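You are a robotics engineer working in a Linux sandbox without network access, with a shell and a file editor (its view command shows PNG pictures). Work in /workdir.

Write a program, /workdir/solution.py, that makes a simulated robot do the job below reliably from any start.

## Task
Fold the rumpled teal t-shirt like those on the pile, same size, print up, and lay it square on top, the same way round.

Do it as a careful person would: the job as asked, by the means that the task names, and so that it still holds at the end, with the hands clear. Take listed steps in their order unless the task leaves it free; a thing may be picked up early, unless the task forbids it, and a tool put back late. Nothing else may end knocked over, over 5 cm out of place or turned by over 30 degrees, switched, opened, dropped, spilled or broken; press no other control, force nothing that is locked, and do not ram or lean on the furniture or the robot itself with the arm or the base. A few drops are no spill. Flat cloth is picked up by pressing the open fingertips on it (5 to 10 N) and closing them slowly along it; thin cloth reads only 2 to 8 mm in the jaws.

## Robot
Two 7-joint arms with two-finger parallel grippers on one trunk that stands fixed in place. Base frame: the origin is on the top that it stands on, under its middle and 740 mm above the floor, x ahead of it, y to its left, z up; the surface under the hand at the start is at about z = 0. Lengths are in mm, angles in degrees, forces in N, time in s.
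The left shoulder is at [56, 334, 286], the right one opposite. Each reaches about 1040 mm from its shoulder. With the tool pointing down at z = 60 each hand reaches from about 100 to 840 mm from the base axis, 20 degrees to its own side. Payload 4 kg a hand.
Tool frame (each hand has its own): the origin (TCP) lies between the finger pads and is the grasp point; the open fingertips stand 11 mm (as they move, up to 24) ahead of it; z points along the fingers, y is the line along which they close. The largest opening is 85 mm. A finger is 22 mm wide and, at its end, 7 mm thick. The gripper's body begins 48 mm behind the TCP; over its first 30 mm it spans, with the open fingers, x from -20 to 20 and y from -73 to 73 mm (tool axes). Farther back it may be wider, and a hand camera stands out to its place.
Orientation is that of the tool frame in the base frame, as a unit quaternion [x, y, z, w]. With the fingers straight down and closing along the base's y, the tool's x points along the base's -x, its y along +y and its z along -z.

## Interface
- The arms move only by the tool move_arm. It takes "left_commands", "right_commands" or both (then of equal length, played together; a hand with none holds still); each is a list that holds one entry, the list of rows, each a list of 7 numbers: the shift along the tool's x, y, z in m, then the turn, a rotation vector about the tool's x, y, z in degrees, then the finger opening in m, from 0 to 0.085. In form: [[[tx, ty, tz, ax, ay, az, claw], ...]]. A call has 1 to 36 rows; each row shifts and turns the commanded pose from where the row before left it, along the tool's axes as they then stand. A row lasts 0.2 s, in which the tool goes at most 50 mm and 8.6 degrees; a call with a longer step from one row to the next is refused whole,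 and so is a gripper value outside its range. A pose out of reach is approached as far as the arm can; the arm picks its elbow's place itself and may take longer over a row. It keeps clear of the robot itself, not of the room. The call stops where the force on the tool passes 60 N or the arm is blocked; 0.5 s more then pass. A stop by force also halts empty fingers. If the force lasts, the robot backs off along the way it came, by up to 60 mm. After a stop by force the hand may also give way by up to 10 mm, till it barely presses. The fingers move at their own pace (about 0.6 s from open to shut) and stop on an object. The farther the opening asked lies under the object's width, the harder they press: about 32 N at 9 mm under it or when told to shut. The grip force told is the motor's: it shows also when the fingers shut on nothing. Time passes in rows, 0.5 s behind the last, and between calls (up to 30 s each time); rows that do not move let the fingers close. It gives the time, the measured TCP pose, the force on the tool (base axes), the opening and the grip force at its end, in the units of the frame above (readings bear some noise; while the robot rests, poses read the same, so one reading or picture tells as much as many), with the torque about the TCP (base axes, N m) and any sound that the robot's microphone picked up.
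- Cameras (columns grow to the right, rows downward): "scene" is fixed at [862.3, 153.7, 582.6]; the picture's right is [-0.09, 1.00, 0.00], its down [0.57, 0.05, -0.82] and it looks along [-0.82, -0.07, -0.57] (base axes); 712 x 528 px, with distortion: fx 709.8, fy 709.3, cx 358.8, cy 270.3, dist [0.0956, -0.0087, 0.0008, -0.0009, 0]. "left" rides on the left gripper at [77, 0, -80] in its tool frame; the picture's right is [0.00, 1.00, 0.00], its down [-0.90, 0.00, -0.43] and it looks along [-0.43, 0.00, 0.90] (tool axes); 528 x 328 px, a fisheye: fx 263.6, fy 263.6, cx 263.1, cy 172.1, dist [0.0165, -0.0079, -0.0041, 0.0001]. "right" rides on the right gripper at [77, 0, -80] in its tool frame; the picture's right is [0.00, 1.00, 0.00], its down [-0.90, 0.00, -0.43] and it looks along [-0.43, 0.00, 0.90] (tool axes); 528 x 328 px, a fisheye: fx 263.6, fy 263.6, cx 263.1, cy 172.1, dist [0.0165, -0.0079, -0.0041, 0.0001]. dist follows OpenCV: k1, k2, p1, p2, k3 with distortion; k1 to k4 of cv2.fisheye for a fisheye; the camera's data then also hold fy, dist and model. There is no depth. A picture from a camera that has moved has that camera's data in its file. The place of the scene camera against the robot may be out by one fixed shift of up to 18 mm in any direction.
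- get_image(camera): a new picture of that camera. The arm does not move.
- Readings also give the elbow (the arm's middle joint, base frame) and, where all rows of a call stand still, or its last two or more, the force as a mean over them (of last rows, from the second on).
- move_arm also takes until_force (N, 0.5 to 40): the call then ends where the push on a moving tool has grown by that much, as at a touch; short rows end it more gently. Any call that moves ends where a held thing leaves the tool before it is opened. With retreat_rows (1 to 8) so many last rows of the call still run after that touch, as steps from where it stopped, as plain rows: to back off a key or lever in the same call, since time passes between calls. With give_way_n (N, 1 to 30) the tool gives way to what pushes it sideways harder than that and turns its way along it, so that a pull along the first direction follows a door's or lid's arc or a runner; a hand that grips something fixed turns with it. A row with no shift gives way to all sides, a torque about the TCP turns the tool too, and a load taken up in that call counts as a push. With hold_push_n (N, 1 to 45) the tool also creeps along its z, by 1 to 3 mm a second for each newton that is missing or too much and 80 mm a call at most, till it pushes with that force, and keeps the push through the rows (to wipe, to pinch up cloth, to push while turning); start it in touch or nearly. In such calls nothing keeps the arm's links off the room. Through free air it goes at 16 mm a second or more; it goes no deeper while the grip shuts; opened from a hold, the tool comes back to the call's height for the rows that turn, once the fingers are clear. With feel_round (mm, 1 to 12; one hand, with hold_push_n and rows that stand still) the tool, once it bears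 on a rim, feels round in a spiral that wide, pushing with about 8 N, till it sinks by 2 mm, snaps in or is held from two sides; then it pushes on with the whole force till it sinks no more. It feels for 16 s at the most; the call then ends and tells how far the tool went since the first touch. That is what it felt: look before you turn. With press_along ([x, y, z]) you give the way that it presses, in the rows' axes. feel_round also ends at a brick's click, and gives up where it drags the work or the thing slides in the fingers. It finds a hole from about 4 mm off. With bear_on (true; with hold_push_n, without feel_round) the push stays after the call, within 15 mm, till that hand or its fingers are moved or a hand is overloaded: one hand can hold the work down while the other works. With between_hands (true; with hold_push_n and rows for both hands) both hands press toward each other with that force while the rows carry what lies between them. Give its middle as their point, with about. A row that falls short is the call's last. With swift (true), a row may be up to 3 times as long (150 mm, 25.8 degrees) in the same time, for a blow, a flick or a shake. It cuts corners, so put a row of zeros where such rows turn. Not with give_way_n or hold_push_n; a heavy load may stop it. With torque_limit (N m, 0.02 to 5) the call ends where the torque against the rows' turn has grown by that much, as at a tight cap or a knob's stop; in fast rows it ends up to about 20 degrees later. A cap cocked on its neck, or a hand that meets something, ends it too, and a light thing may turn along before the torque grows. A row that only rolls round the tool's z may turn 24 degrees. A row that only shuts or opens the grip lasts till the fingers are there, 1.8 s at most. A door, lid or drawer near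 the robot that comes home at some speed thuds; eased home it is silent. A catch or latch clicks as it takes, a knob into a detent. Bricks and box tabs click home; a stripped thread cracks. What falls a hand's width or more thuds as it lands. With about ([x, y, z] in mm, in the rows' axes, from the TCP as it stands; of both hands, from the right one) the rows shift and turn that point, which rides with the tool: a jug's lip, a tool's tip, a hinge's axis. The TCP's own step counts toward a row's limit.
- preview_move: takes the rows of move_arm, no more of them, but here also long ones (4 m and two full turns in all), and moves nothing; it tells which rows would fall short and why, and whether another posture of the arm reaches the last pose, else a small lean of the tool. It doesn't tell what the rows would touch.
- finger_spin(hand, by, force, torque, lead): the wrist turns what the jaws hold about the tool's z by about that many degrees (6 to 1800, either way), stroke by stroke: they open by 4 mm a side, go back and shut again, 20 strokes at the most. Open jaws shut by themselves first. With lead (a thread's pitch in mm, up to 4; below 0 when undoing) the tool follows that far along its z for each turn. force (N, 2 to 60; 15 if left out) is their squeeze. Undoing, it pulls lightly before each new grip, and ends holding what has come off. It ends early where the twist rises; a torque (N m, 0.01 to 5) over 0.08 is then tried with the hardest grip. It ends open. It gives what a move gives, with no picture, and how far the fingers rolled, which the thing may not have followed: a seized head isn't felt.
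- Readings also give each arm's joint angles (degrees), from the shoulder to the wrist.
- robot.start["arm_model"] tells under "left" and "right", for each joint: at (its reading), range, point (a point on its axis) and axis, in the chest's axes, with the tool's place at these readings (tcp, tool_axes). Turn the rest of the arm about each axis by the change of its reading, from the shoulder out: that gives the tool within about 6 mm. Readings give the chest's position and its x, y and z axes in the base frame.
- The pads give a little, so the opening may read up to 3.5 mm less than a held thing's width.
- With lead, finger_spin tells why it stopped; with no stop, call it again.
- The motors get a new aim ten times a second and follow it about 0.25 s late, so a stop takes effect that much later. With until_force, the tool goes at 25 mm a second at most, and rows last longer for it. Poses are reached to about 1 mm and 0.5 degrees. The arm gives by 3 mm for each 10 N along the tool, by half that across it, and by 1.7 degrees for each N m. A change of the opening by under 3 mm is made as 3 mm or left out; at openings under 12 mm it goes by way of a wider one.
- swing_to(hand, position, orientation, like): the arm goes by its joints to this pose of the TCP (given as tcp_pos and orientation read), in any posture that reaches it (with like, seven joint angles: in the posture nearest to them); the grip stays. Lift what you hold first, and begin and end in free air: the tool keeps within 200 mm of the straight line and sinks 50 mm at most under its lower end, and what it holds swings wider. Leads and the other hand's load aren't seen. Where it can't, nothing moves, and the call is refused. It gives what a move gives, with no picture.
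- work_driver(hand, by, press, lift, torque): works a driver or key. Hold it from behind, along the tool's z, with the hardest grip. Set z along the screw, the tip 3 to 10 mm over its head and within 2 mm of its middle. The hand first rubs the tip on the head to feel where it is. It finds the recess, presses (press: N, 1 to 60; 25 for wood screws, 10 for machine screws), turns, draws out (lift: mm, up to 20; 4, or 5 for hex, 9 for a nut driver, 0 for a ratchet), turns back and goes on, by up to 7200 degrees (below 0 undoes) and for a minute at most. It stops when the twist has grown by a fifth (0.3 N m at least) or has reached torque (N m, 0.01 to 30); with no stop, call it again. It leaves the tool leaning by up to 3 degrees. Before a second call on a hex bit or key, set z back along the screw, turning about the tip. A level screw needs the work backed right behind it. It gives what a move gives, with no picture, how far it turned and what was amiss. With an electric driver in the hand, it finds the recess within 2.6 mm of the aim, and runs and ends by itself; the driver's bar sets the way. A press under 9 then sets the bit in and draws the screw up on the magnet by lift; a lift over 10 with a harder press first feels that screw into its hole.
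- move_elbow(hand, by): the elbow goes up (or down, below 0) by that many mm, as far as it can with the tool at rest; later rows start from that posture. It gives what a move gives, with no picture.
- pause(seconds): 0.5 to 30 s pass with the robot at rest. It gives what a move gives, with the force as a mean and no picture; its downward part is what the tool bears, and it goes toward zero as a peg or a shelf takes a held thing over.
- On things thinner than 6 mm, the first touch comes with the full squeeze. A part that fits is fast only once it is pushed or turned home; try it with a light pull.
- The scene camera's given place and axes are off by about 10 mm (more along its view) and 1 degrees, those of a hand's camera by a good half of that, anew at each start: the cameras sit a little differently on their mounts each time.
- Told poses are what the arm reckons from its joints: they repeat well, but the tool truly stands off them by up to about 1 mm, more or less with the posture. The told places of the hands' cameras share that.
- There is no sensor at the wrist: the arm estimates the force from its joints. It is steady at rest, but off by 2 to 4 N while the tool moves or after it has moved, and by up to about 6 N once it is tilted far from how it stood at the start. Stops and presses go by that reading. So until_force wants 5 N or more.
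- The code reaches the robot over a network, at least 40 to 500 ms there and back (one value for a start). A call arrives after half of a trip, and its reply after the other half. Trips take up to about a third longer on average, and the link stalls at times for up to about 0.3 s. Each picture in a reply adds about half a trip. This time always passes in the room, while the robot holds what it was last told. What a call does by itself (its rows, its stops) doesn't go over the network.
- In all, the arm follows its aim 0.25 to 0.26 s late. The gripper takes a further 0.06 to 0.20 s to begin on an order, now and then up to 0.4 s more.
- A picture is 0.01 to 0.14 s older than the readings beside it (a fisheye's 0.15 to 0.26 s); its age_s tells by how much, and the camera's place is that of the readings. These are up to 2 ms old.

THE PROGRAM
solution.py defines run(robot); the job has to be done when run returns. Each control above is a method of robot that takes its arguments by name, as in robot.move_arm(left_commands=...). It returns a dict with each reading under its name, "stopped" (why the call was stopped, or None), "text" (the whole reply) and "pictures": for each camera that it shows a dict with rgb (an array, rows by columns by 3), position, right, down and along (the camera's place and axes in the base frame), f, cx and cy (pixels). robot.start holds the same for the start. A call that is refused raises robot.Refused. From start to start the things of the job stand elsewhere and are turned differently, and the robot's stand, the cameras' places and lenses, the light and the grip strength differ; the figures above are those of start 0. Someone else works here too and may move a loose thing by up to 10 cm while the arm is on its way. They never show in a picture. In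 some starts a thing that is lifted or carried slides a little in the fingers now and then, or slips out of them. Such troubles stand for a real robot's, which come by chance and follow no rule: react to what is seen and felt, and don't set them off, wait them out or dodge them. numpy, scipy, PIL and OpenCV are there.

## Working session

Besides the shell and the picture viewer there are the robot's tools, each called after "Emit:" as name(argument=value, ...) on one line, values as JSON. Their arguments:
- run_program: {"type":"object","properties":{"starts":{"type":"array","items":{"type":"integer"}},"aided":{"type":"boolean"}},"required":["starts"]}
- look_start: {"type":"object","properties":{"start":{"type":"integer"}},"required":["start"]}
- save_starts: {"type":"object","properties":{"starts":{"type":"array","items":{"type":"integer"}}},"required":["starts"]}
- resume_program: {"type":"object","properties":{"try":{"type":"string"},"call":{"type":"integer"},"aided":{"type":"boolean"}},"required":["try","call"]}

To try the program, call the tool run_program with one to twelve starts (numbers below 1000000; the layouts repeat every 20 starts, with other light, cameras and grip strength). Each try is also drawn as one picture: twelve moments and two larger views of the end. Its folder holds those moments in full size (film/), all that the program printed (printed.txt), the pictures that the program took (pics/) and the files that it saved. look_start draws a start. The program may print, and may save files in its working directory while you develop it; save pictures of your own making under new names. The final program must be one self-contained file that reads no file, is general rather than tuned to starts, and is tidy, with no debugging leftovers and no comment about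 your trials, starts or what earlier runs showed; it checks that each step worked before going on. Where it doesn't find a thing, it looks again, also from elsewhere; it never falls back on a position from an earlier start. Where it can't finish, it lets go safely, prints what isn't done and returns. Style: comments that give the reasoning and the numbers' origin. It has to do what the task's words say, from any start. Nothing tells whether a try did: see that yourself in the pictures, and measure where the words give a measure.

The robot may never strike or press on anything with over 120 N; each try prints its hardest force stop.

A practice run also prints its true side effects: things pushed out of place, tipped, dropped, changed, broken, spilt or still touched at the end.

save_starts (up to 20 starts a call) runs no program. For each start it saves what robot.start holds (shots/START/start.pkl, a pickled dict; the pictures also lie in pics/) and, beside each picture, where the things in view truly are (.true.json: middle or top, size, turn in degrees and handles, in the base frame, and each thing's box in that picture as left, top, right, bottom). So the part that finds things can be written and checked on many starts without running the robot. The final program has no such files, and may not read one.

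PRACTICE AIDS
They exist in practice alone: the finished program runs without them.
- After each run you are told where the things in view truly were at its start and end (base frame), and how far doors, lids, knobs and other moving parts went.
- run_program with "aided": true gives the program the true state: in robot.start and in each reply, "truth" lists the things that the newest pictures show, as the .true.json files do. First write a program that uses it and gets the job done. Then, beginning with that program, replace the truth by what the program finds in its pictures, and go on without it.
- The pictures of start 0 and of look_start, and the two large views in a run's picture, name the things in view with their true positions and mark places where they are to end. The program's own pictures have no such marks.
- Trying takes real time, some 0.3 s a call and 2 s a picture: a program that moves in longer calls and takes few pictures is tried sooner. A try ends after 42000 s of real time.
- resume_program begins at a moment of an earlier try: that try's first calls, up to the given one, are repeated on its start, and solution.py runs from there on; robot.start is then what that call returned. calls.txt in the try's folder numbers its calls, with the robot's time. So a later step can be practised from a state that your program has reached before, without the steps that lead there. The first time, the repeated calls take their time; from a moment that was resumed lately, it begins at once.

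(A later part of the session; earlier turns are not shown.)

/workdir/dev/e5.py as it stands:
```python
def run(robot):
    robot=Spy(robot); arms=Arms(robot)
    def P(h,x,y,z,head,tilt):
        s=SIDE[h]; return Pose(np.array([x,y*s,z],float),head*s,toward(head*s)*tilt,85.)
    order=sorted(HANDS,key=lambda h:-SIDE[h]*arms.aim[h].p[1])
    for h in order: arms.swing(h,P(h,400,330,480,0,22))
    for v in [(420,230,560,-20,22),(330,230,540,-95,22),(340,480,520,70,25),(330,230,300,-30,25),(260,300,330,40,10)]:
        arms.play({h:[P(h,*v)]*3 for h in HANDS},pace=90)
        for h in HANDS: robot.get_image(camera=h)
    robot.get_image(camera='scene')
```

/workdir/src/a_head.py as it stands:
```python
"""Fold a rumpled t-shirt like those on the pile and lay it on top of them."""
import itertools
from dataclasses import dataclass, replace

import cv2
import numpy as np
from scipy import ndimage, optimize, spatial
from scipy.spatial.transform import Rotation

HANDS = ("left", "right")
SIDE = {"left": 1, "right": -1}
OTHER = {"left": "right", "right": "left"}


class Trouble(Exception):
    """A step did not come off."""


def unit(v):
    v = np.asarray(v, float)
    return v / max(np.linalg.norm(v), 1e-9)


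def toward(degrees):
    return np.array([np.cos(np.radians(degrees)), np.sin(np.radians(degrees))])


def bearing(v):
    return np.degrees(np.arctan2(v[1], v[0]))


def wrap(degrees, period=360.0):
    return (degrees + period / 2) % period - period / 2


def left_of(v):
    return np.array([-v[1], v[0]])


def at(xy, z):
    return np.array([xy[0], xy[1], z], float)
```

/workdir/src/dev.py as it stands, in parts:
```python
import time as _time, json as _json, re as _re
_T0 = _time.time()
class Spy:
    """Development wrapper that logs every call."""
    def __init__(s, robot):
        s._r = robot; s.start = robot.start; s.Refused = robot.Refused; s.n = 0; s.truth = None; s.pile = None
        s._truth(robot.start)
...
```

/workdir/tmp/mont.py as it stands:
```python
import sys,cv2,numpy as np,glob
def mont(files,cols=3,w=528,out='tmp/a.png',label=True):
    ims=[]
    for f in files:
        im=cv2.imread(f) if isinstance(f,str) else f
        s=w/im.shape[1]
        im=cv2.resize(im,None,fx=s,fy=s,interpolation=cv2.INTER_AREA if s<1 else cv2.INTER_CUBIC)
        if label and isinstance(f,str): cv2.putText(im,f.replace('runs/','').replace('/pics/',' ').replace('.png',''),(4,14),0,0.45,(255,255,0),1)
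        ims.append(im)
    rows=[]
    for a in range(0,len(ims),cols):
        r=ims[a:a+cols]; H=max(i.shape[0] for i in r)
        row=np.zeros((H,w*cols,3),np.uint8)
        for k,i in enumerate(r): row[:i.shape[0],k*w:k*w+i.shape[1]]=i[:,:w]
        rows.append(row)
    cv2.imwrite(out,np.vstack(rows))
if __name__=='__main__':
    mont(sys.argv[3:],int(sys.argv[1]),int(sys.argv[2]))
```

Emit:
run_program(starts=[0,1,2,3,4,5,6,7,8,9,10,11])

```text
start 0: the program ran to its end; ended at 34 s after 18 calls; force stops 0; side effects: none; picture: runs/007_start0/film.png
truly, at the start (base frame, mm): toddler t-shirt middle [400.0, 119.0, 26.0], its own corners (two of the hem, then the upper outer ends) [[383.0, 126.0, 1.0], [413.0, 67.0, 1.0], [432.0, 29.0, 5.0], [339.0, 196.0, 1.0]], the middle of its top edge [393.0, 4.0, 1.0], 24% lying open; folded toddler t-shirt middle [341.0, 417.0, 52.0], turned 77.0 degrees; folded toddler t-shirt middle [332.0, 427.0, 31.0], turned 78.0 degrees; folded toddler t-shirt middle [337.0, 419.0, 10.0], turned 76.0 degrees
truly, at the end (base frame, mm): toddler t-shirt middle [400.0, 119.0, 26.0], its own corners (two of the hem, then the upper outer ends) [[383.0, 126.0, 1.0], [413.0, 67.0, 1.0], [432.0, 29.0, 5.0], [339.0, 196.0, 1.0]], the middle of its top edge [393.0, 4.0, 1.0], 24% lying open; folded toddler t-shirt middle [341.0, 417.0, 52.0], turned 77.0 degrees; folded toddler t-shirt middle [332.0, 427.0, 31.0], turned 78.0 degrees; folded toddler t-shirt middle [337.0, 419.0, 10.0], turned 76.0 degrees
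  #1 swing_to t=8.1 real=7 | l [400,330,480] F[2,0,-1] w85.1/0 q[-4,-11,-2,89,-1,81,1]
  #2 swing_to t=16.6 real=15 | r [400,-330,480] F[-2,-1,1] w85.1/0 q[-3,-11,-2,89,-1,80,2]
  #3 move_arm t=18.2 real=17 | l [421,230,559] F[1,1,0] w85.1/0 q[4,-3,-9,66,-3,94,7] | r [420,-229,559] F[-1,-1,0] w85.1/0 q[4,-3,-9,66,-3,95,6]
  #4 image left 
  #5 image right 
  #6 move_arm t=21.7 real=22 | l [330,230,542] F[2,1,-2] w85.1/0 q[51,-4,50,70,-20,113,85] | r [330,-231,541] F[-3,0,1] w85.1/0 q[51,-4,50,70,-21,113,86]
  #7 image left 
  #8 image right 
  #9 move_arm t=26.1 real=28 | l [339,481,518] F[1,-2,0] w85.1/0 q[-59,-10,-38,79,12,92,-47] | r [340,-480,520] F[0,0,1] w85.1/0 q[-59,-11,-38,79,12,92,-47]
  #10 image left 
  #11 image right 
  #12 move_arm t=29.6 real=34 | l [329,231,300] F[1,0,-1] w85.1/0 q[-7,-20,-12,128,-19,50,35] | r [328,-230,301] F[-2,-1,1] w85.1/0 q[-8,-20,-13,128,-19,50,34]
  #13 image left 
  #14 image right 
  #15 move_arm t=32.7 real=38 | l [260,299,329] F[1,-1,0] w85.1/0 q[-54,-31,-37,117,-15,79,-19] | r [261,-300,330] F[-1,1,1] w85.1/0 q[-52,-30,-36,117,-14,78,-20]
  #16 image left 
  #17 image right 
  #18 image scene

start 1: the program ran to its end; ended at 39 s after 18 calls; force stops 0; side effects: none; picture: runs/007_start1/film.png
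truly, at the start (base frame, mm): toddler t-shirt middle [292.0, 15.0, 26.0], its own corners (two of the hem, then the upper outer ends) [[279.0, 29.0, 1.0], [283.0, -38.0, 1.0], [287.0, -80.0, 5.0], [267.0, 110.0, 1.0]], the middle of its top edge [240.0, -88.0, 1.0], 24% lying open; folded toddler t-shirt middle [536.0, 292.0, 52.0], turned 37.0 degrees; folded toddler t-shirt middle [535.0, 305.0, 31.0], turned 38.0 degrees; folded toddler t-shirt middle [536.0, 298.0, 10.0], turned 36.0 degrees; size sign middle [332.0, 686.0, 45.0], turned 45.0 degrees
truly, at the end (base frame, mm): toddler t-shirt middle [292.0, 15.0, 26.0], its own corners (two of the hem, then the upper outer ends) [[279.0, 29.0, 1.0], [283.0, -38.0, 1.0], [287.0, -80.0, 5.0], [267.0, 110.0, 1.0]], the middle of its top edge [240.0, -88.0, 1.0], 24% lying open; folded toddler t-shirt middle [536.0, 292.0, 52.0], turned 37.0 degrees; folded toddler t-shirt middle [535.0, 305.0, 31.0], turned 38.0 degrees; folded toddler t-shirt middle [536.0, 298.0, 10.0], turned 36.0 degrees
  #1 swing_to t=8.5 real=7 | l [400,330,480] F[0,2,0] w85.2/0 q[-2,-11,-1,89,0,81,0]
  #2 swing_to t=16.6 real=13 | r [400,-330,480] F[1,2,1] w85.2/0 q[-5,-11,-3,88,-1,81,2]
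  #3 move_arm t=18.4 real=16 | l [420,230,560] F[0,1,-1] w85.2/0 q[5,-3,-7,66,-3,95,7] | r [420,-230,560] F[1,0,-1] w85.2/0 q[2,-3,-10,66,-4,95,7]
  #4 image left 
  #5 image right 
  #6 move_arm t=22.8 real=22 | l [331,230,540] F[-1,0,0] w85.2/0 q[43,-3,43,70,-22,113,87] | r [331,-230,540] F[2,0,1] w85.2/0 q[43,-4,43,70,-21,113,86]
  #7 image left 
  #8 image right 
  #9 move_arm t=28.0 real=29 | l [339,480,520] F[0,-1,1] w85.2/0 q[-68,-12,-43,79,9,92,-43] | r [339,-480,520] F[0,-1,1] w85.2/0 q[-69,-12,-44,79,10,92,-44]
  #10 image left 
  #11 image right 
  #12 move_arm t=32.4 real=37 | l [330,229,301] F[-1,0,0] w85.2/0 q[-21,-21,-20,128,-25,52,42] | r [331,-230,300] F[0,1,0] w85.2/0 q[-16,-20,-18,128,-23,51,40]
  #13 image left 
  #14 image right 
  #15 move_arm t=36.3 real=43 | l [261,300,330] F[0,0,-1] w85.2/0 q[-63,-35,-38,117,-19,82,-11] | r [260,-300,330] F[-1,1,1] w85.2/0 q[-62,-34,-38,117,-19,81,-12]
  #16 image left 
  #17 image right 
  #18 image scene

start 2: the program ran to its end; ended at 29 s after 18 calls; force stops 0; side effects: none; picture: runs/007_start2/film.png
truly, at the start (base frame, mm): toddler t-shirt middle [371.0, -247.0, 26.0], its own corners (two of the hem, then the upper outer ends) [[352.0, -249.0, 1.0], [407.0, -287.0, 1.0], [442.0, -310.0, 5.0], [280.0, -209.0, 1.0]], the middle of its top edge [420.0, -352.0, 1.0], 24% lying open; folded toddler t-shirt middle [364.0, 133.0, 52.0], turned 62.0 degrees; folded toddler t-shirt middle [358.0, 135.0, 31.0], turned 63.0 degrees; folded toddler t-shirt middle [361.0, 128.0, 10.0], turned 60.0 degrees
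truly, at the end (base frame, mm): toddler t-shirt middle [371.0, -247.0, 26.0], its own corners (two of the hem, then the upper outer ends) [[352.0, -249.0, 1.0], [407.0, -287.0, 1.0], [442.0, -310.0, 5.0], [280.0, -209.0, 1.0]], the middle of its top edge [420.0, -352.0, 1.0], 24% lying open; folded toddler t-shirt middle [364.0, 133.0, 52.0], turned 62.0 degrees; folded toddler t-shirt middle [358.0, 135.0, 31.0], turned 63.0 degrees; folded toddler t-shirt middle [361.0, 128.0, 10.0], turned 60.0 degrees; size sign middle [-50.0, 220.0, 45.0], turned 90.0 degrees
  #1 swing_to t=7.6 real=7 | r [400,-330,480] F[1,0,2] w85.1/0 q[-2,-11,-1,89,-1,81,1]
  #2 swing_to t=15.4 real=14 | l [400,330,480] F[1,0,0] w85.1/0 q[-3,-11,-2,88,0,81,1]
  #3 move_arm t=16.9 real=16 | l [420,230,560] F[1,1,0] w85.1/0 q[4,-3,-8,67,-4,94,6] | r [420,-230,560] F[0,-1,1] w85.1/0 q[5,-3,-7,66,-3,95,6]
  #4 image left 
  #5 image right 
  #6 move_arm t=19.7 real=21 | l [330,231,541] F[2,0,0] w85.1/0 q[52,-4,51,70,-20,113,86] | r [330,-230,540] F[1,0,0] w85.1/0 q[51,-4,50,70,-21,113,85]
  #7 image left 
  #8 image right 
  #9 move_arm t=23.5 real=26 | l [341,480,520] F[0,0,0] w85.1/0 q[-59,-10,-38,79,13,92,-47] | r [340,-480,520] F[0,1,2] w85.1/0 q[-58,-10,-38,79,12,92,-47]
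  #10 image left 
  #11 image right 
  #12 move_arm t=26.4 real=31 | l [328,229,301] F[2,2,0] w85.1/0 q[-3,-19,-10,128,-18,49,32] | r [330,-229,301] F[1,-1,2] w85.1/0 q[-7,-19,-12,128,-19,50,34]
  #13 image left 
  #14 image right 
  #15 move_arm t=28.9 real=35 | l [260,300,330] F[1,0,-1] w85.1/0 q[-52,-30,-36,117,-14,79,-20] | r [261,-300,330] F[1,1,1] w85.1/0 q[-54,-31,-37,117,-15,79,-18]
  #16 image left 
  #17 image right 
  #18 image scene

start 3: the program ran to its end; ended at 32 s after 18 calls; force stops 0; side effects: none; picture: runs/007_start3/film.png
truly, at the start (base frame, mm): toddler t-shirt middle [290.0, -35.0, 26.0], its own corners (two of the hem, then the upper outer ends) [[286.0, -17.0, 1.0], [257.0, -77.0, 1.0], [240.0, -116.0, 5.0], [313.0, 61.0, 1.0]], the middle of its top edge [195.0, -100.0, 1.0], 23% lying open; folded toddler t-shirt middle [600.0, 193.0, 52.0], turned 43.0 degrees; folded toddler t-shirt middle [594.0, 203.0, 31.0], turned 45.0 degrees; folded toddler t-shirt middle [596.0, 196.0, 10.0], turned 42.0 degrees
truly, at the end (base frame, mm): toddler t-shirt middle [290.0, -35.0, 26.0], its own corners (two of the hem, then the upper outer ends) [[286.0, -17.0, 1.0], [257.0, -77.0, 1.0], [240.0, -116.0, 5.0], [313.0, 61.0, 1.0]], the middle of its top edge [195.0, -100.0, 1.0], 23% lying open; size sign middle [332.0, 545.0, 45.0], turned 45.0 degrees
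  #1 swing_to t=8.0 real=6 | r [400,-330,480] F[-3,2,-2] w85.1/0 q[-6,-11,-4,88,-1,81,2]
  #2 swing_to t=15.9 real=12 | l [400,330,480] F[-1,0,-1] w85.1/0 q[-6,-11,-4,89,-1,81,2]
  #3 move_arm t=17.5 real=14 | l [420,230,560] F[-1,0,-2] w85.1/0 q[1,-3,-10,66,-4,95,7] | r [419,-231,560] F[-2,0,0] w85.1/0 q[2,-3,-10,66,-4,95,7]
  #4 image left 
  #5 image right 
  #6 move_arm t=20.6 real=20 | l [330,231,540] F[0,-2,0] w85.1/0 q[37,-3,37,70,-22,113,87] | r [330,-230,540] F[0,0,0] w85.1/0 q[43,-3,43,70,-22,113,86]
  #7 image left 
  #8 image right 
  #9 move_arm t=24.8 real=26 | l [340,480,520] F[1,1,-1] w85.1/0 q[-71,-12,-45,79,9,92,-43] | r [340,-480,520] F[-1,0,1] w85.1/0 q[-68,-12,-44,79,10,92,-44]
  #10 image left 
  #11 image right 
  #12 move_arm t=28.2 real=31 | l [329,230,300] F[0,0,-1] w85.1/0 q[-22,-21,-21,128,-26,52,43] | r [331,-230,300] F[-2,-1,-2] w85.1/0 q[-13,-20,-16,128,-22,50,38]
  #13 image left 
  #14 image right 
  #15 move_arm t=31.0 real=36 | l [260,300,331] F[0,0,-1] w85.1/0 q[-64,-36,-38,117,-19,82,-9] | r [261,-300,330] F[-1,0,0] w85.1/0 q[-59,-33,-38,117,-17,80,-15]
  #16 image left 
  #17 image right 
  #18 image scene

start 4: the program ran to its end; ended at 30 s after 18 calls; force stops 0; side effects: none; picture: runs/007_start4/film.png
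truly, at the start (base frame, mm): toddler t-shirt middle [385.0, -39.0, 26.0], its own corners (two of the hem, then the upper outer ends) [[375.0, -23.0, 1.0], [367.0, -89.0, 1.0], [363.0, -131.0, 5.0], [376.0, 60.0, 1.0]], the middle of its top edge [316.0, -131.0, 1.0], 24% lying open; folded toddler t-shirt middle [607.0, 280.0, 52.0], turned 29.0 degrees; folded toddler t-shirt middle [607.0, 292.0, 31.0], turned 30.0 degrees; folded toddler t-shirt middle [604.0, 282.0, 10.0], turned 28.0 degrees
truly, at the end (base frame, mm): toddler t-shirt middle [385.0, -39.0, 26.0], its own corners (two of the hem, then the upper outer ends) [[375.0, -23.0, 1.0], [367.0, -89.0, 1.0], [363.0, -131.0, 5.0], [376.0, 60.0, 1.0]], the middle of its top edge [316.0, -131.0, 1.0], 24% lying open; folded toddler t-shirt middle [607.0, 280.0, 52.0], turned 29.0 degrees; size sign middle [403.0, 615.0, 45.0], turned 45.0 degrees
  #1 swing_to t=8.4 real=8 | l [400,330,480] F[-1,-1,0] w85.1/0 q[-4,-11,-3,88,-1,81,1]
  #2 swing_to t=16.2 real=15 | r [400,-331,480] F[1,-2,1] w85.1/0 q[-11,-11,-8,88,-3,81,3]
  #3 move_arm t=17.6 real=17 | l [420,230,560] F[-2,0,-1] w85.1/0 q[3,-3,-9,66,-4,95,6] | r [420,-229,560] F[1,-2,2] w85.1/0 q[-3,-3,-15,66,-4,94,7]
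  #4 image left 
  #5 image right 
  #6 move_arm t=20.4 real=22 | l [330,231,541] F[0,-1,0] w85.1/0 q[53,-4,51,70,-20,112,85] | r [329,-230,540] F[0,-1,0] w85.1/0 q[45,-4,44,70,-21,113,86]
  #7 image left 
  #8 image right 
  #9 move_arm t=24.2 real=27 | l [340,480,520] F[0,-2,-1] w85.1/0 q[-59,-10,-38,79,13,92,-47] | r [342,-480,520] F[0,-2,2] w85.1/0 q[-65,-11,-42,79,11,92,-45]
  #10 image left 
  #11 image right 
  #12 move_arm t=27.1 real=31 | l [329,230,300] F[-1,0,0] w85.1/0 q[-4,-19,-10,128,-17,49,32] | r [329,-230,300] F[1,-2,1] w85.1/0 q[-11,-20,-14,128,-21,50,37]
  #13 image left 
  #14 image right 
  #15 move_arm t=29.6 real=35 | l [261,301,330] F[-1,-2,-1] w85.1/0 q[-52,-30,-36,117,-14,79,-20] | r [260,-300,331] F[1,-1,1] w85.1/0 q[-57,-32,-38,117,-16,80,-16]
  #16 image left 
  #17 image right 
  #18 image scene

start 5: the program ran to its end; ended at 33 s after 18 calls; force stops 0; side effects: none; picture: runs/007_start5/film.png
truly, at the start (base frame, mm): toddler t-shirt middle [349.0, -6.0, 26.0], its own corners (two of the hem, then the upper outer ends) [[341.0, 11.0, 1.0], [327.0, -54.0, 1.0], [318.0, -95.0, 5.0], [351.0, 93.0, 1.0]], the middle of its top edge [271.0, -90.0, 1.0], 24% lying open; folded toddler t-shirt middle [531.0, 169.0, 52.0], turned 27.0 degrees; folded toddler t-shirt middle [531.0, 180.0, 31.0], turned 28.0 degrees; folded toddler t-shirt middle [528.0, 170.0, 10.0], turned 26.0 degrees
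truly, at the end (base frame, mm): toddler t-shirt middle [349.0, -6.0, 26.0], its own corners (two of the hem, then the upper outer ends) [[341.0, 11.0, 1.0], [327.0, -54.0, 1.0], [318.0, -95.0, 5.0], [351.0, 93.0, 1.0]], the middle of its top edge [271.0, -90.0, 1.0], 24% lying open; folded toddler t-shirt middle [531.0, 169.0, 52.0], turned 27.0 degrees; size sign middle [367.0, 580.0, 45.0], turned 45.0 degrees; folded toddler t-shirt middle [531.0, 180.0, 31.0], turned 28.0 degrees; folded toddler t-shirt middle [528.0, 170.0, 10.0], turned 26.0 degrees
  #1 swing_to t=7.7 real=7 | r [400,-330,480] F[2,-1,0] w85.1/0 q[-4,-11,-3,89,-1,81,1]
  #2 swing_to t=15.5 real=15 | l [400,330,480] F[1,-1,0] w85.1/0 q[-5,-11,-3,89,-1,81,1]
  #3 move_arm t=17.1 real=16 | l [419,230,559] F[0,0,0] w85.1/0 q[3,-3,-10,66,-3,95,6] | r [420,-230,560] F[0,-1,1] w85.1/0 q[3,-3,-9,66,-3,95,7]
  #4 image left 
  #5 image right 
  #6 move_arm t=20.5 real=22 | l [330,230,541] F[2,-1,1] w85.1/0 q[42,-3,42,70,-22,113,87] | r [330,-230,541] F[3,0,1] w85.1/0 q[44,-3,43,70,-21,113,86]
  #7 image left 
  #8 image right 
  #9 move_arm t=24.9 real=28 | l [340,480,520] F[2,2,0] w85.1/0 q[-68,-12,-43,79,10,92,-44] | r [340,-480,520] F[0,0,-1] w85.1/0 q[-68,-12,-44,79,10,92,-44]
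  #10 image left 
  #11 image right 
  #12 move_arm t=28.5 real=33 | l [330,231,300] F[2,-1,1] w85.1/0 q[-18,-20,-19,128,-24,51,41] | r [331,-231,300] F[1,-1,2] w85.1/0 q[-21,-20,-21,128,-25,51,42]
  #13 image left 
  #14 image right 
  #15 move_arm t=31.5 real=38 | l [261,300,329] F[1,0,0] w85.1/0 q[-62,-34,-38,117,-18,81,-12] | r [260,-300,330] F[1,0,0] w85.1/0 q[-63,-35,-38,117,-19,82,-11]
  #16 image left 
  #17 image right 
  #18 image scene

start 6: the program ran to its end; ended at 40 s after 18 calls; force stops 0; side effects: none; picture: runs/007_start6/film.png
truly, at the start (base frame, mm): toddler t-shirt middle [340.0, -6.0, 26.0], its own corners (two of the hem, then the upper outer ends) [[339.0, 13.0, 1.0], [301.0, -42.0, 1.0], [278.0, -77.0, 5.0], [378.0, 86.0, 1.0]], the middle of its top edge [237.0, -55.0, 1.0], 24% lying open; folded toddler t-shirt middle [545.0, 284.0, 52.0], turned 46.0 degrees; folded toddler t-shirt middle [536.0, 293.0, 31.0], turned 48.0 degrees; folded toddler t-shirt middle [540.0, 285.0, 10.0], turned 45.0 degrees; size sign middle [367.0, 651.0, 45.0], turned 45.0 degrees
truly, at the end (base frame, mm): toddler t-shirt middle [340.0, -6.0, 26.0], its own corners (two of the hem, then the upper outer ends) [[339.0, 13.0, 1.0], [301.0, -42.0, 1.0], [278.0, -77.0, 5.0], [378.0, 86.0, 1.0]], the middle of its top edge [237.0, -55.0, 1.0], 24% lying open; folded toddler t-shirt middle [545.0, 284.0, 52.0], turned 46.0 degrees; folded toddler t-shirt middle [536.0, 293.0, 31.0], turned 48.0 degrees; folded toddler t-shirt middle [540.0, 285.0, 10.0], turned 45.0 degrees
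  #1 swing_to t=8.6 real=7 | l [400,330,480] F[0,0,-2] w85.2/0 q[-4,-11,-2,89,-1,81,2]
  #2 swing_to t=16.9 real=13 | r [400,-330,480] F[0,1,0] w85.2/0 q[-6,-11,-4,89,-2,80,2]
  #3 move_arm t=18.8 real=16 | l [420,229,560] F[0,0,0] w85.2/0 q[3,-3,-9,66,-3,95,6] | r [420,-230,560] F[0,0,-1] w85.2/0 q[1,-3,-11,66,-3,95,7]
  #4 image left 
  #5 image right 
  #6 move_arm t=23.2 real=21 | l [330,230,540] F[2,1,1] w85.2/0 q[44,-3,44,70,-22,113,87] | r [330,-231,541] F[1,0,-1] w85.2/0 q[41,-3,42,70,-22,113,87]
  #7 image left 
  #8 image right 
  #9 move_arm t=28.5 real=28 | l [339,480,520] F[-1,0,0] w85.2/0 q[-70,-13,-43,79,9,91,-43] | r [340,-480,520] F[-2,2,0] w85.2/0 q[-68,-12,-44,79,10,92,-44]
  #10 image left 
  #11 image right 
  #12 move_arm t=33.1 real=35 | l [328,230,300] F[-2,0,0] w85.2/0 q[-21,-21,-20,128,-25,52,42] | r [330,-230,301] F[0,1,-1] w85.2/0 q[-13,-20,-16,128,-22,50,38]
  #13 image left 
  #14 image right 
  #15 move_arm t=37.1 real=41 | l [261,300,330] F[0,0,0] w85.2/0 q[-63,-35,-38,117,-19,82,-10] | r [260,-300,330] F[-1,2,1] w85.2/0 q[-59,-33,-38,117,-17,81,-14]
  #16 image left 
  #17 image right 
  #18 image scene

start 7: the program ran to its end; ended at 29 s after 18 calls; force stops 0; side effects: none; picture: runs/007_start7/film.png
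truly, at the start (base frame, mm): toddler t-shirt middle [423.0, 83.0, 26.0], its own corners (two of the hem, then the upper outer ends) [[415.0, 100.0, 1.0], [399.0, 35.0, 1.0], [390.0, -6.0, 5.0], [427.0, 182.0, 1.0]], the middle of its top edge [344.0, 0.0, 1.0], 24% lying open; folded toddler t-shirt middle [646.0, 324.0, 52.0], turned 55.0 degrees; folded toddler t-shirt middle [634.0, 329.0, 31.0], turned 56.0 degrees; folded toddler t-shirt middle [635.0, 321.0, 10.0], turned 53.0 degrees
truly, at the end (base frame, mm): toddler t-shirt middle [423.0, 83.0, 26.0], its own corners (two of the hem, then the upper outer ends) [[415.0, 100.0, 1.0], [399.0, 35.0, 1.0], [390.0, -6.0, 5.0], [427.0, 182.0, 1.0]], the middle of its top edge [344.0, 0.0, 1.0], 24% lying open
  #1 swing_to t=7.1 real=6 | l [400,330,480] F[0,-1,1] w85.1/0 q[-5,-11,-4,88,-1,81,2]
  #2 swing_to t=15.0 real=14 | r [400,-330,480] F[2,1,0] w85.1/0 q[-4,-11,-3,89,-1,81,1]
  #3 move_arm t=16.4 real=15 | l [420,230,560] F[-2,1,0] w85.1/0 q[2,-3,-10,66,-3,95,7] | r [420,-230,560] F[-1,-1,0] w85.1/0 q[3,-3,-8,66,-4,94,7]
  #4 image left 
  #5 image right 
  #6 move_arm t=19.3 real=20 | l [330,230,540] F[-2,0,0] w85.1/0 q[44,-3,44,70,-22,113,87] | r [330,-230,540] F[-2,0,-1] w85.1/0 q[42,-3,42,70,-22,113,86]
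  #7 image left 
  #8 image right 
  #9 move_arm t=23.2 real=25 | l [339,481,520] F[-1,-2,-3] w85.1/0 q[-69,-12,-43,79,9,92,-44] | r [341,-480,520] F[0,1,0] w85.1/0 q[-68,-12,-43,79,10,92,-44]
  #10 image left 
  #11 image right 
  #12 move_arm t=26.2 real=30 | l [329,229,301] F[-1,-1,2] w85.1/0 q[-20,-21,-20,128,-25,52,42] | r [329,-230,300] F[-1,0,1] w85.1/0 q[-14,-20,-16,128,-22,51,38]
  #13 image left 
  #14 image right 
  #15 move_arm t=28.7 real=34 | l [261,300,330] F[0,0,0] w85.1/0 q[-63,-35,-38,117,-19,82,-11] | r [260,-299,330] F[1,0,2] w85.1/0 q[-58,-33,-37,117,-17,80,-14]
  #16 image left 
  #17 image right 
  #18 image scene

start 8: the program ran to its end; ended at 30 s after 18 calls; force stops 0; side effects: none; picture: runs/007_start8/film.png
truly, at the start (base frame, mm): toddler t-shirt middle [344.0, 97.0, 26.0], its own corners (two of the hem, then the upper outer ends) [[340.0, 116.0, 1.0], [311.0, 55.0, 1.0], [294.0, 17.0, 5.0], [368.0, 193.0, 1.0]], the middle of its top edge [250.0, 32.0, 1.0], 24% lying open; folded toddler t-shirt middle [590.0, 339.0, 52.0], turned 26.0 degrees; folded toddler t-shirt middle [590.0, 350.0, 31.0], turned 27.0 degrees; folded toddler t-shirt middle [586.0, 340.0, 10.0], turned 24.0 degrees
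truly, at the end (base frame, mm): toddler t-shirt middle [344.0, 97.0, 26.0], its own corners (two of the hem, then the upper outer ends) [[340.0, 116.0, 1.0], [311.0, 55.0, 1.0], [294.0, 17.0, 5.0], [368.0, 193.0, 1.0]], the middle of its top edge [250.0, 32.0, 1.0], 24% lying open; folded toddler t-shirt middle [590.0, 339.0, 52.0], turned 26.0 degrees; folded toddler t-shirt middle [590.0, 350.0, 31.0], turned 27.0 degrees
  #1 swing_to t=6.8 real=7 | l [400,330,480] F[-1,-1,0] w85.2/0 q[-3,-11,-2,89,-1,81,1]
  #2 swing_to t=14.7 real=14 | r [400,-330,480] F[-3,1,2] w85.2/0 q[-5,-11,-4,88,-1,81,1]
  #3 move_arm t=16.1 real=16 | l [420,230,560] F[-1,-1,0] w85.2/0 q[4,-3,-8,66,-3,94,7] | r [420,-231,560] F[-1,0,2] w85.2/0 q[2,-3,-10,67,-4,94,7]
  #4 image left 
  #5 image right 
  #6 move_arm t=19.2 real=20 | l [330,230,540] F[0,0,2] w85.2/0 q[42,-3,42,70,-22,113,86] | r [330,-230,541] F[-1,1,0] w85.2/0 q[42,-3,42,70,-22,113,86]
  #7 image left 
  #8 image right 
  #9 move_arm t=23.2 real=26 | l [340,481,520] F[0,-1,1] w85.2/0 q[-69,-12,-44,79,10,92,-44] | r [339,-480,519] F[-2,0,0] w85.2/0 q[-68,-12,-43,79,10,92,-44]
  #10 image left 
  #11 image right 
  #12 move_arm t=26.4 real=31 | l [329,230,301] F[-2,-1,0] w85.2/0 q[-18,-20,-18,128,-24,51,40] | r [329,-230,301] F[-2,-1,3] w85.2/0 q[-18,-20,-19,128,-24,52,40]
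  #13 image left 
  #14 image right 
  #15 move_arm t=29.1 real=35 | l [260,300,330] F[-2,-2,1] w85.2/0 q[-62,-35,-38,117,-18,81,-12] | r [260,-299,330] F[-2,1,2] w85.2/0 q[-62,-35,-38,117,-18,82,-12]
  #16 image left 
  #17 image right 
  #18 image scene

start 9: the program ran to its end; ended at 30 s after 18 calls; force stops 0; side effects: none; picture: runs/007_start9/film.png
truly, at the start (base frame, mm): toddler t-shirt middle [284.0, 31.0, 26.0], its own corners (two of the hem, then the upper outer ends) [[278.0, 49.0, 1.0], [255.0, -14.0, 1.0], [242.0, -54.0, 5.0], [298.0, 129.0, 1.0]], the middle of its top edge [196.0, -43.0, 1.0], 24% lying open; folded toddler t-shirt middle [590.0, 300.0, 52.0], turned 39.0 degrees; folded toddler t-shirt middle [587.0, 311.0, 31.0], turned 40.0 degrees; folded toddler t-shirt middle [589.0, 304.0, 10.0], turned 38.0 degrees
truly, at the end (base frame, mm): toddler t-shirt middle [284.0, 31.0, 26.0], its own corners (two of the hem, then the upper outer ends) [[278.0, 49.0, 1.0], [255.0, -14.0, 1.0], [242.0, -54.0, 5.0], [298.0, 129.0, 1.0]], the middle of its top edge [196.0, -43.0, 1.0], 24% lying open; folded toddler t-shirt middle [590.0, 300.0, 52.0], turned 39.0 degrees; folded toddler t-shirt middle [587.0, 311.0, 31.0], turned 40.0 degrees
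  #1 swing_to t=7.7 real=6 | l [400,330,480] F[0,0,-1] w85.1/0 q[-10,-11,-7,88,-3,81,3]
  #2 swing_to t=15.4 real=12 | r [401,-330,480] F[1,-1,-2] w85.1/0 q[-5,-11,-3,88,-1,81,2]
  #3 move_arm t=16.9 real=14 | l [420,230,560] F[1,0,1] w85.1/0 q[-2,-3,-14,66,-3,95,7] | r [419,-231,560] F[0,0,1] w85.1/0 q[2,-3,-10,67,-3,94,7]
  #4 image left 
  #5 image right 
  #6 move_arm t=19.9 real=20 | l [330,230,540] F[0,0,0] w85.1/0 q[36,-3,37,70,-22,113,87] | r [330,-230,540] F[0,0,0] w85.1/0 q[42,-3,42,70,-22,113,86]
  #7 image left 
  #8 image right 
  #9 move_arm t=23.8 real=26 | l [341,480,519] F[0,-1,0] w85.1/0 q[-73,-13,-45,79,8,91,-42] | r [341,-480,520] F[2,-1,0] w85.1/0 q[-68,-12,-43,79,10,92,-44]
  #10 image left 
  #11 image right 
  #12 move_arm t=26.9 real=31 | l [330,229,301] F[1,1,-1] w85.1/0 q[-24,-21,-22,128,-26,53,44] | r [329,-230,301] F[1,0,1] w85.1/0 q[-15,-20,-17,128,-22,51,38]
  #13 image left 
  #14 image right 
  #15 move_arm t=29.5 real=36 | l [260,300,330] F[0,-1,0] w85.1/0 q[-65,-36,-38,117,-20,82,-9] | r [260,-301,330] F[2,0,1] w85.1/0 q[-58,-33,-37,117,-17,80,-15]
  #16 image left 
  #17 image right 
  #18 image scene

start 10: the program ran to its end; ended at 29 s after 18 calls; force stops 0; side effects: none; picture: runs/007_start10/film.png
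truly, at the start (base frame, mm): toddler t-shirt middle [394.0, -32.0, 26.0], its own corners (two of the hem, then the upper outer ends) [[385.0, -15.0, 1.0], [371.0, -80.0, 1.0], [363.0, -122.0, 5.0], [394.0, 67.0, 1.0]], the middle of its top edge [317.0, -117.0, 1.0], 24% lying open; folded toddler t-shirt middle [631.0, 258.0, 52.0], turned 71.0 degrees; folded toddler t-shirt middle [625.0, 266.0, 31.0], turned 72.0 degrees; folded toddler t-shirt middle [629.0, 259.0, 10.0], turned 70.0 degrees
truly, at the end (base frame, mm): toddler t-shirt middle [394.0, -32.0, 26.0], its own corners (two of the hem, then the upper outer ends) [[385.0, -15.0, 1.0], [371.0, -80.0, 1.0], [363.0, -122.0, 5.0], [394.0, 67.0, 1.0]], the middle of its top edge [317.0, -117.0, 1.0], 24% lying open; size sign middle [403.0, 615.0, 45.0], turned 45.0 degrees
  #1 swing_to t=7.9 real=6 | l [400,330,480] F[2,0,1] w85.1/0 q[-6,-11,-4,89,-1,81,2]
  #2 swing_to t=15.7 real=13 | r [400,-330,480] F[-1,-1,-1] w85.1/0 q[-4,-11,-3,89,-1,81,2]
  #3 move_arm t=17.1 real=14 | l [421,230,559] F[2,0,0] w85.1/0 q[2,-3,-10,66,-3,95,7] | r [420,-230,560] F[-1,0,-1] w85.1/0 q[3,-3,-9,66,-3,95,7]
  #4 image left 
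  #5 image right 
  #6 move_arm t=19.7 real=20 | l [329,230,541] F[1,0,2] w85.1/0 q[42,-4,42,70,-22,113,86] | r [330,-230,540] F[-1,1,-1] w85.1/0 q[42,-3,42,70,-22,113,87]
  #7 image left 
  #8 image right 
  #9 move_arm t=23.3 real=25 | l [341,480,520] F[2,0,0] w85.1/0 q[-69,-12,-43,79,9,92,-44] | r [340,-480,521] F[-2,0,0] w85.1/0 q[-69,-12,-44,79,9,92,-43]
  #10 image left 
  #11 image right 
  #12 move_arm t=26.1 real=31 | l [328,230,300] F[1,0,-1] w85.1/0 q[-14,-20,-16,128,-22,51,38] | r [330,-229,300] F[-1,0,0] w85.1/0 q[-21,-21,-21,128,-25,52,42]
  #13 image left 
  #14 image right 
  #15 move_arm t=28.4 real=35 | l [261,300,330] F[2,-1,-1] w85.1/0 q[-59,-33,-38,117,-17,80,-14] | r [261,-300,331] F[-2,1,-2] w85.1/0 q[-63,-35,-38,117,-19,82,-10]
  #16 image left 
  #17 image right 
  #18 image scene

start 11: the program ran to its end; ended at 28 s after 18 calls; force stops 0; side effects: none; picture: runs/007_start11/film.png
truly, at the start (base frame, mm): toddler t-shirt middle [370.0, 72.0, 26.0], its own corners (two of the hem, then the upper outer ends) [[357.0, 85.0, 1.0], [362.0, 19.0, 1.0], [366.0, -23.0, 5.0], [343.0, 166.0, 1.0]], the middle of its top edge [320.0, -32.0, 1.0], 24% lying open; folded toddler t-shirt middle [618.0, 352.0, 52.0], turned 37.0 degrees; folded toddler t-shirt middle [618.0, 365.0, 31.0], turned 38.0 degrees; folded toddler t-shirt middle [619.0, 358.0, 10.0], turned 35.0 degrees
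truly, at the end (base frame, mm): toddler t-shirt middle [370.0, 72.0, 26.0], its own corners (two of the hem, then the upper outer ends) [[357.0, 85.0, 1.0], [362.0, 19.0, 1.0], [366.0, -23.0, 5.0], [343.0, 166.0, 1.0]], the middle of its top edge [320.0, -32.0, 1.0], 24% lying open
  #1 swing_to t=7.5 real=6 | l [400,330,480] F[0,1,0] w85.2/0 q[-4,-11,-3,89,-1,80,2]
  #2 swing_to t=15.0 real=12 | r [400,-330,480] F[0,0,-1] w85.2/0 q[-2,-11,-1,89,0,81,1]
  #3 move_arm t=16.3 real=13 | l [421,230,559] F[-1,0,-1] w85.2/0 q[3,-3,-10,66,-3,95,7] | r [420,-230,560] F[-1,1,0] w85.2/0 q[5,-3,-7,66,-4,95,7]
  #4 image left 
  #5 image right 
  #6 move_arm t=18.9 real=19 | l [330,229,540] F[1,1,-3] w85.2/0 q[42,-4,42,70,-22,113,86] | r [330,-230,540] F[1,0,0] w85.2/0 q[41,-3,42,70,-22,113,86]
  #7 image left 
  #8 image right 
  #9 move_arm t=22.4 real=23 | l [341,480,521] F[-1,0,-1] w85.2/0 q[-69,-12,-43,79,9,92,-43] | r [340,-480,520] F[0,1,-1] w85.2/0 q[-69,-12,-43,79,9,91,-43]
  #10 image left 
  #11 image right 
  #12 move_arm t=25.1 real=28 | l [328,231,299] F[0,0,0] w85.2/0 q[-18,-20,-19,128,-23,52,40] | r [328,-230,300] F[0,0,0] w85.2/0 q[-21,-20,-21,127,-25,52,42]
  #13 image left 
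  #14 image right 
  #15 move_arm t=27.3 real=34 | l [260,300,331] F[-1,1,-1] w85.2/0 q[-60,-34,-37,117,-18,81,-13] | r [260,-300,330] F[0,1,1] w85.2/0 q[-63,-35,-38,117,-19,82,-10]
  #16 image left 
  #17 image right 
  #18 image scene
```

```bash
cd /workdir; ls runs; ls runs/007_start0/pics
```

```text
002_start1
003_start0
004_start0
004_start13
004_start17
004_start2
005_start0
006_start0
007_start0
007_start1
007_start10
007_start11
007_start2
007_start3
007_start4
007_start5
007_start6
007_start7
007_start8
007_start9
000_left.json
000_left.png
000_right.json
000_right.png
000_scene.json
000_scene.png
006_left.json
006_left.png
007_right.json
007_right.png
010_left.json
010_left.png
011_right.json
011_right.png
013_left.json
013_left.png
014_right.json
014_right.png
017_left.json
017_left.png
018_right.json
018_right.png
021_left.json
021_left.png
022_right.json
022_right.png
023_scene.json
023_scene.png
```

```bash
cd /workdir; python3 - <<'EOF'
s=open('src/dev.py').read()
s=s.replace("_T0 = _time.time()\n","_T0 = _time.time()\n_print = print\ndef print(*a):\n    with open('log.txt', 'a') as f: _print(*a, file=f)\n")
open('src/dev.py','w').write(s)
EOF
cat src/a_head.py src/b_arms.py src/dev.py dev/e5.py > solution.py
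```

```text
(no output)
```

Emit:
run_program(starts=[12,13,14,15,16,17,18,19])

```text
start 12: the program ran to its end; ended at 29 s after 18 calls; force stops 0; side effects: none; picture: runs/008_start12/film.png
truly, at the start (base frame, mm): toddler t-shirt middle [465.0, 27.0, 26.0], its own corners (two of the hem, then the upper outer ends) [[455.0, 43.0, 1.0], [447.0, -23.0, 1.0], [442.0, -65.0, 5.0], [458.0, 126.0, 1.0]], the middle of its top edge [395.0, -64.0, 1.0], 24% lying open; folded toddler t-shirt middle [661.0, 357.0, 52.0], turned 45.0 degrees; folded toddler t-shirt middle [652.0, 366.0, 31.0], turned 47.0 degrees; folded toddler t-shirt middle [656.0, 358.0, 10.0], turned 44.0 degrees; size sign middle [474.0, 686.0, 45.0], turned 45.0 degrees
truly, at the end (base frame, mm): toddler t-shirt middle [465.0, 27.0, 26.0], its own corners (two of the hem, then the upper outer ends) [[455.0, 43.0, 1.0], [447.0, -23.0, 1.0], [442.0, -65.0, 5.0], [458.0, 126.0, 1.0]], the middle of its top edge [395.0, -64.0, 1.0], 24% lying open

start 13: the program ran to its end; ended at 31 s after 18 calls; force stops 0; side effects: none; picture: runs/008_start13/film.png
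truly, at the start (base frame, mm): toddler t-shirt middle [401.0, -206.0, 26.0], its own corners (two of the hem, then the upper outer ends) [[384.0, -197.0, 1.0], [410.0, -259.0, 1.0], [427.0, -298.0, 5.0], [346.0, -124.0, 1.0]], the middle of its top edge [385.0, -320.0, 1.0], 24% lying open; folded toddler t-shirt middle [334.0, 139.0, 52.0], turned 105.0 degrees; folded toddler t-shirt middle [323.0, 136.0, 31.0], turned 106.0 degrees; folded toddler t-shirt middle [330.0, 131.0, 10.0], turned 103.0 degrees
truly, at the end (base frame, mm): toddler t-shirt middle [401.0, -206.0, 26.0], its own corners (two of the hem, then the upper outer ends) [[384.0, -197.0, 1.0], [410.0, -259.0, 1.0], [427.0, -298.0, 5.0], [346.0, -124.0, 1.0]], the middle of its top edge [385.0, -320.0, 1.0], 24% lying open; folded toddler t-shirt middle [334.0, 139.0, 52.0], turned 105.0 degrees; folded toddler t-shirt middle [323.0, 136.0, 31.0], turned 106.0 degrees; folded toddler t-shirt middle [330.0, 131.0, 10.0], turned 103.0 degrees; size sign middle [-50.0, 220.0, 45.0], turned 90.0 degrees

start 14: the program ran to its end; ended at 33 s after 18 calls; force stops 0; side effects: none; picture: runs/008_start14/film.png
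truly, at the start (base frame, mm): toddler t-shirt middle [329.0, 67.0, 26.0], its own corners (two of the hem, then the upper outer ends) [[329.0, 85.0, 1.0], [288.0, 33.0, 1.0], [263.0, -1.0, 5.0], [373.0, 155.0, 1.0]], the middle of its top edge [222.0, 23.0, 1.0], 24% lying open; folded toddler t-shirt middle [506.0, 341.0, 52.0], turned 55.0 degrees; folded toddler t-shirt middle [494.0, 346.0, 31.0], turned 56.0 degrees; folded toddler t-shirt middle [495.0, 338.0, 10.0], turned 53.0 degrees
truly, at the end (base frame, mm): toddler t-shirt middle [329.0, 67.0, 26.0], its own corners (two of the hem, then the upper outer ends) [[329.0, 85.0, 1.0], [288.0, 33.0, 1.0], [263.0, -1.0, 5.0], [373.0, 155.0, 1.0]], the middle of its top edge [222.0, 23.0, 1.0], 24% lying open; folded toddler t-shirt middle [506.0, 341.0, 52.0], turned 55.0 degrees; folded toddler t-shirt middle [494.0, 346.0, 31.0], turned 56.0 degrees; folded toddler t-shirt middle [495.0, 338.0, 10.0], turned 53.0 degrees

start 15: the program ran to its end; ended at 37 s after 18 calls; force stops 0; side effects: none; picture: runs/008_start15/film.png
truly, at the start (base frame, mm): toddler t-shirt middle [168.0, -49.0, 26.0], its own corners (two of the hem, then the upper outer ends) [[160.0, -32.0, 1.0], [144.0, -97.0, 1.0], [135.0, -138.0, 5.0], [171.0, 50.0, 1.0]], the middle of its top edge [89.0, -133.0, 1.0], 24% lying open; folded toddler t-shirt middle [273.0, 188.0, 52.0], turned 58.0 degrees; folded toddler t-shirt middle [262.0, 193.0, 31.0], turned 59.0 degrees; folded toddler t-shirt middle [263.0, 184.0, 10.0], turned 56.0 degrees
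truly, at the end (base frame, mm): toddler t-shirt middle [168.0, -49.0, 26.0], its own corners (two of the hem, then the upper outer ends) [[160.0, -32.0, 1.0], [144.0, -97.0, 1.0], [135.0, -138.0, 5.0], [171.0, 50.0, 1.0]], the middle of its top edge [89.0, -133.0, 1.0], 24% lying open; folded toddler t-shirt middle [273.0, 188.0, 52.0], turned 58.0 degrees; folded toddler t-shirt middle [262.0, 193.0, 31.0], turned 59.0 degrees; folded toddler t-shirt middle [263.0, 184.0, 10.0], turned 56.0 degrees; size sign middle [191.0, 545.0, 45.0], turned 45.0 degrees

start 16: the program ran to its end; ended at 36 s after 18 calls; force stops 0; side effects: none; picture: runs/008_start16/film.png
truly, at the start (base frame, mm): toddler t-shirt middle [306.0, 25.0, 26.0], its own corners (two of the hem, then the upper outer ends) [[295.0, 41.0, 1.0], [289.0, -26.0, 1.0], [285.0, -68.0, 5.0], [296.0, 123.0, 1.0]], the middle of its top edge [238.0, -68.0, 1.0], 24% lying open; folded toddler t-shirt middle [502.0, 334.0, 52.0], turned 58.0 degrees; folded toddler t-shirt middle [490.0, 339.0, 31.0], turned 59.0 degrees; folded toddler t-shirt middle [492.0, 330.0, 10.0], turned 56.0 degrees
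truly, at the end (base frame, mm): toddler t-shirt middle [306.0, 25.0, 26.0], its own corners (two of the hem, then the upper outer ends) [[295.0, 41.0, 1.0], [289.0, -26.0, 1.0], [285.0, -68.0, 5.0], [296.0, 123.0, 1.0]], the middle of its top edge [238.0, -68.0, 1.0], 24% lying open; folded toddler t-shirt middle [502.0, 334.0, 52.0], turned 58.0 degrees; folded toddler t-shirt middle [490.0, 339.0, 31.0], turned 59.0 degrees; folded toddler t-shirt middle [492.0, 330.0, 10.0], turned 56.0 degrees; size sign middle [332.0, 615.0, 45.0], turned 45.0 degrees

start 17: the program ran to its end; ended at 36 s after 18 calls; force stops 0; side effects: none; picture: runs/008_start17/film.png
truly, at the start (base frame, mm): toddler t-shirt middle [436.0, 61.0, 26.0], its own corners (two of the hem, then the upper outer ends) [[417.0, 65.0, 1.0], [459.0, 13.0, 1.0], [486.0, -20.0, 5.0], [360.0, 124.0, 1.0]], the middle of its top edge [452.0, -53.0, 1.0], 24% lying open; folded toddler t-shirt middle [377.0, 374.0, 52.0], turned 90.0 degrees; folded toddler t-shirt middle [365.0, 376.0, 31.0], turned 91.0 degrees; folded toddler t-shirt middle [373.0, 372.0, 10.0], turned 88.0 degrees
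truly, at the end (base frame, mm): toddler t-shirt middle [436.0, 61.0, 26.0], its own corners (two of the hem, then the upper outer ends) [[417.0, 65.0, 1.0], [459.0, 13.0, 1.0], [486.0, -20.0, 5.0], [360.0, 124.0, 1.0]], the middle of its top edge [452.0, -53.0, 1.0], 24% lying open; folded toddler t-shirt middle [377.0, 374.0, 52.0], turned 90.0 degrees; folded toddler t-shirt middle [365.0, 376.0, 31.0], turned 91.0 degrees; folded toddler t-shirt middle [373.0, 372.0, 10.0], turned 88.0 degrees; size sign middle [0.0, 470.0, 45.0], turned 90.0 degrees

start 18: the program ran to its end; ended at 33 s after 18 calls; force stops 0; side effects: none; picture: runs/008_start18/film.png
truly, at the start (base frame, mm): toddler t-shirt middle [210.0, 70.0, 26.0], its own corners (two of the hem, then the upper outer ends) [[191.0, 70.0, 1.0], [243.0, 29.0, 1.0], [276.0, 3.0, 5.0], [122.0, 116.0, 1.0]], the middle of its top edge [251.0, -37.0, 1.0], 24% lying open
truly, at the end (base frame, mm): toddler t-shirt middle [210.0, 70.0, 26.0], its own corners (two of the hem, then the upper outer ends) [[191.0, 70.0, 1.0], [243.0, 29.0, 1.0], [276.0, 3.0, 5.0], [122.0, 116.0, 1.0]], the middle of its top edge [251.0, -37.0, 1.0], 24% lying open

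start 19: the program ran to its end; ended at 36 s after 18 calls; force stops 0; side effects: none; picture: runs/008_start19/film.png
truly, at the start (base frame, mm): toddler t-shirt middle [367.0, 44.0, 26.0], its own corners (two of the hem, then the upper outer ends) [[364.0, 62.0, 1.0], [332.0, 3.0, 1.0], [312.0, -34.0, 5.0], [396.0, 138.0, 1.0]], the middle of its top edge [269.0, -16.0, 1.0], 23% lying open; folded toddler t-shirt middle [643.0, 330.0, 52.0], turned 66.0 degrees; folded toddler t-shirt middle [636.0, 337.0, 31.0], turned 67.0 degrees; folded toddler t-shirt middle [638.0, 329.0, 10.0], turned 64.0 degrees
truly, at the end (base frame, mm): toddler t-shirt middle [367.0, 44.0, 26.0], its own corners (two of the hem, then the upper outer ends) [[364.0, 62.0, 1.0], [332.0, 3.0, 1.0], [312.0, -34.0, 5.0], [396.0, 138.0, 1.0]], the middle of its top edge [269.0, -16.0, 1.0], 23% lying open
```

```bash
cd /workdir; ls runs/008_start18; python3 tmp/mont.py 4 450 $(ls runs/008_start18/pics/*.png | grep -v 000_)
```

```text
calls.txt
film
film.png
log.txt
pics
printed.txt
solution.py
```

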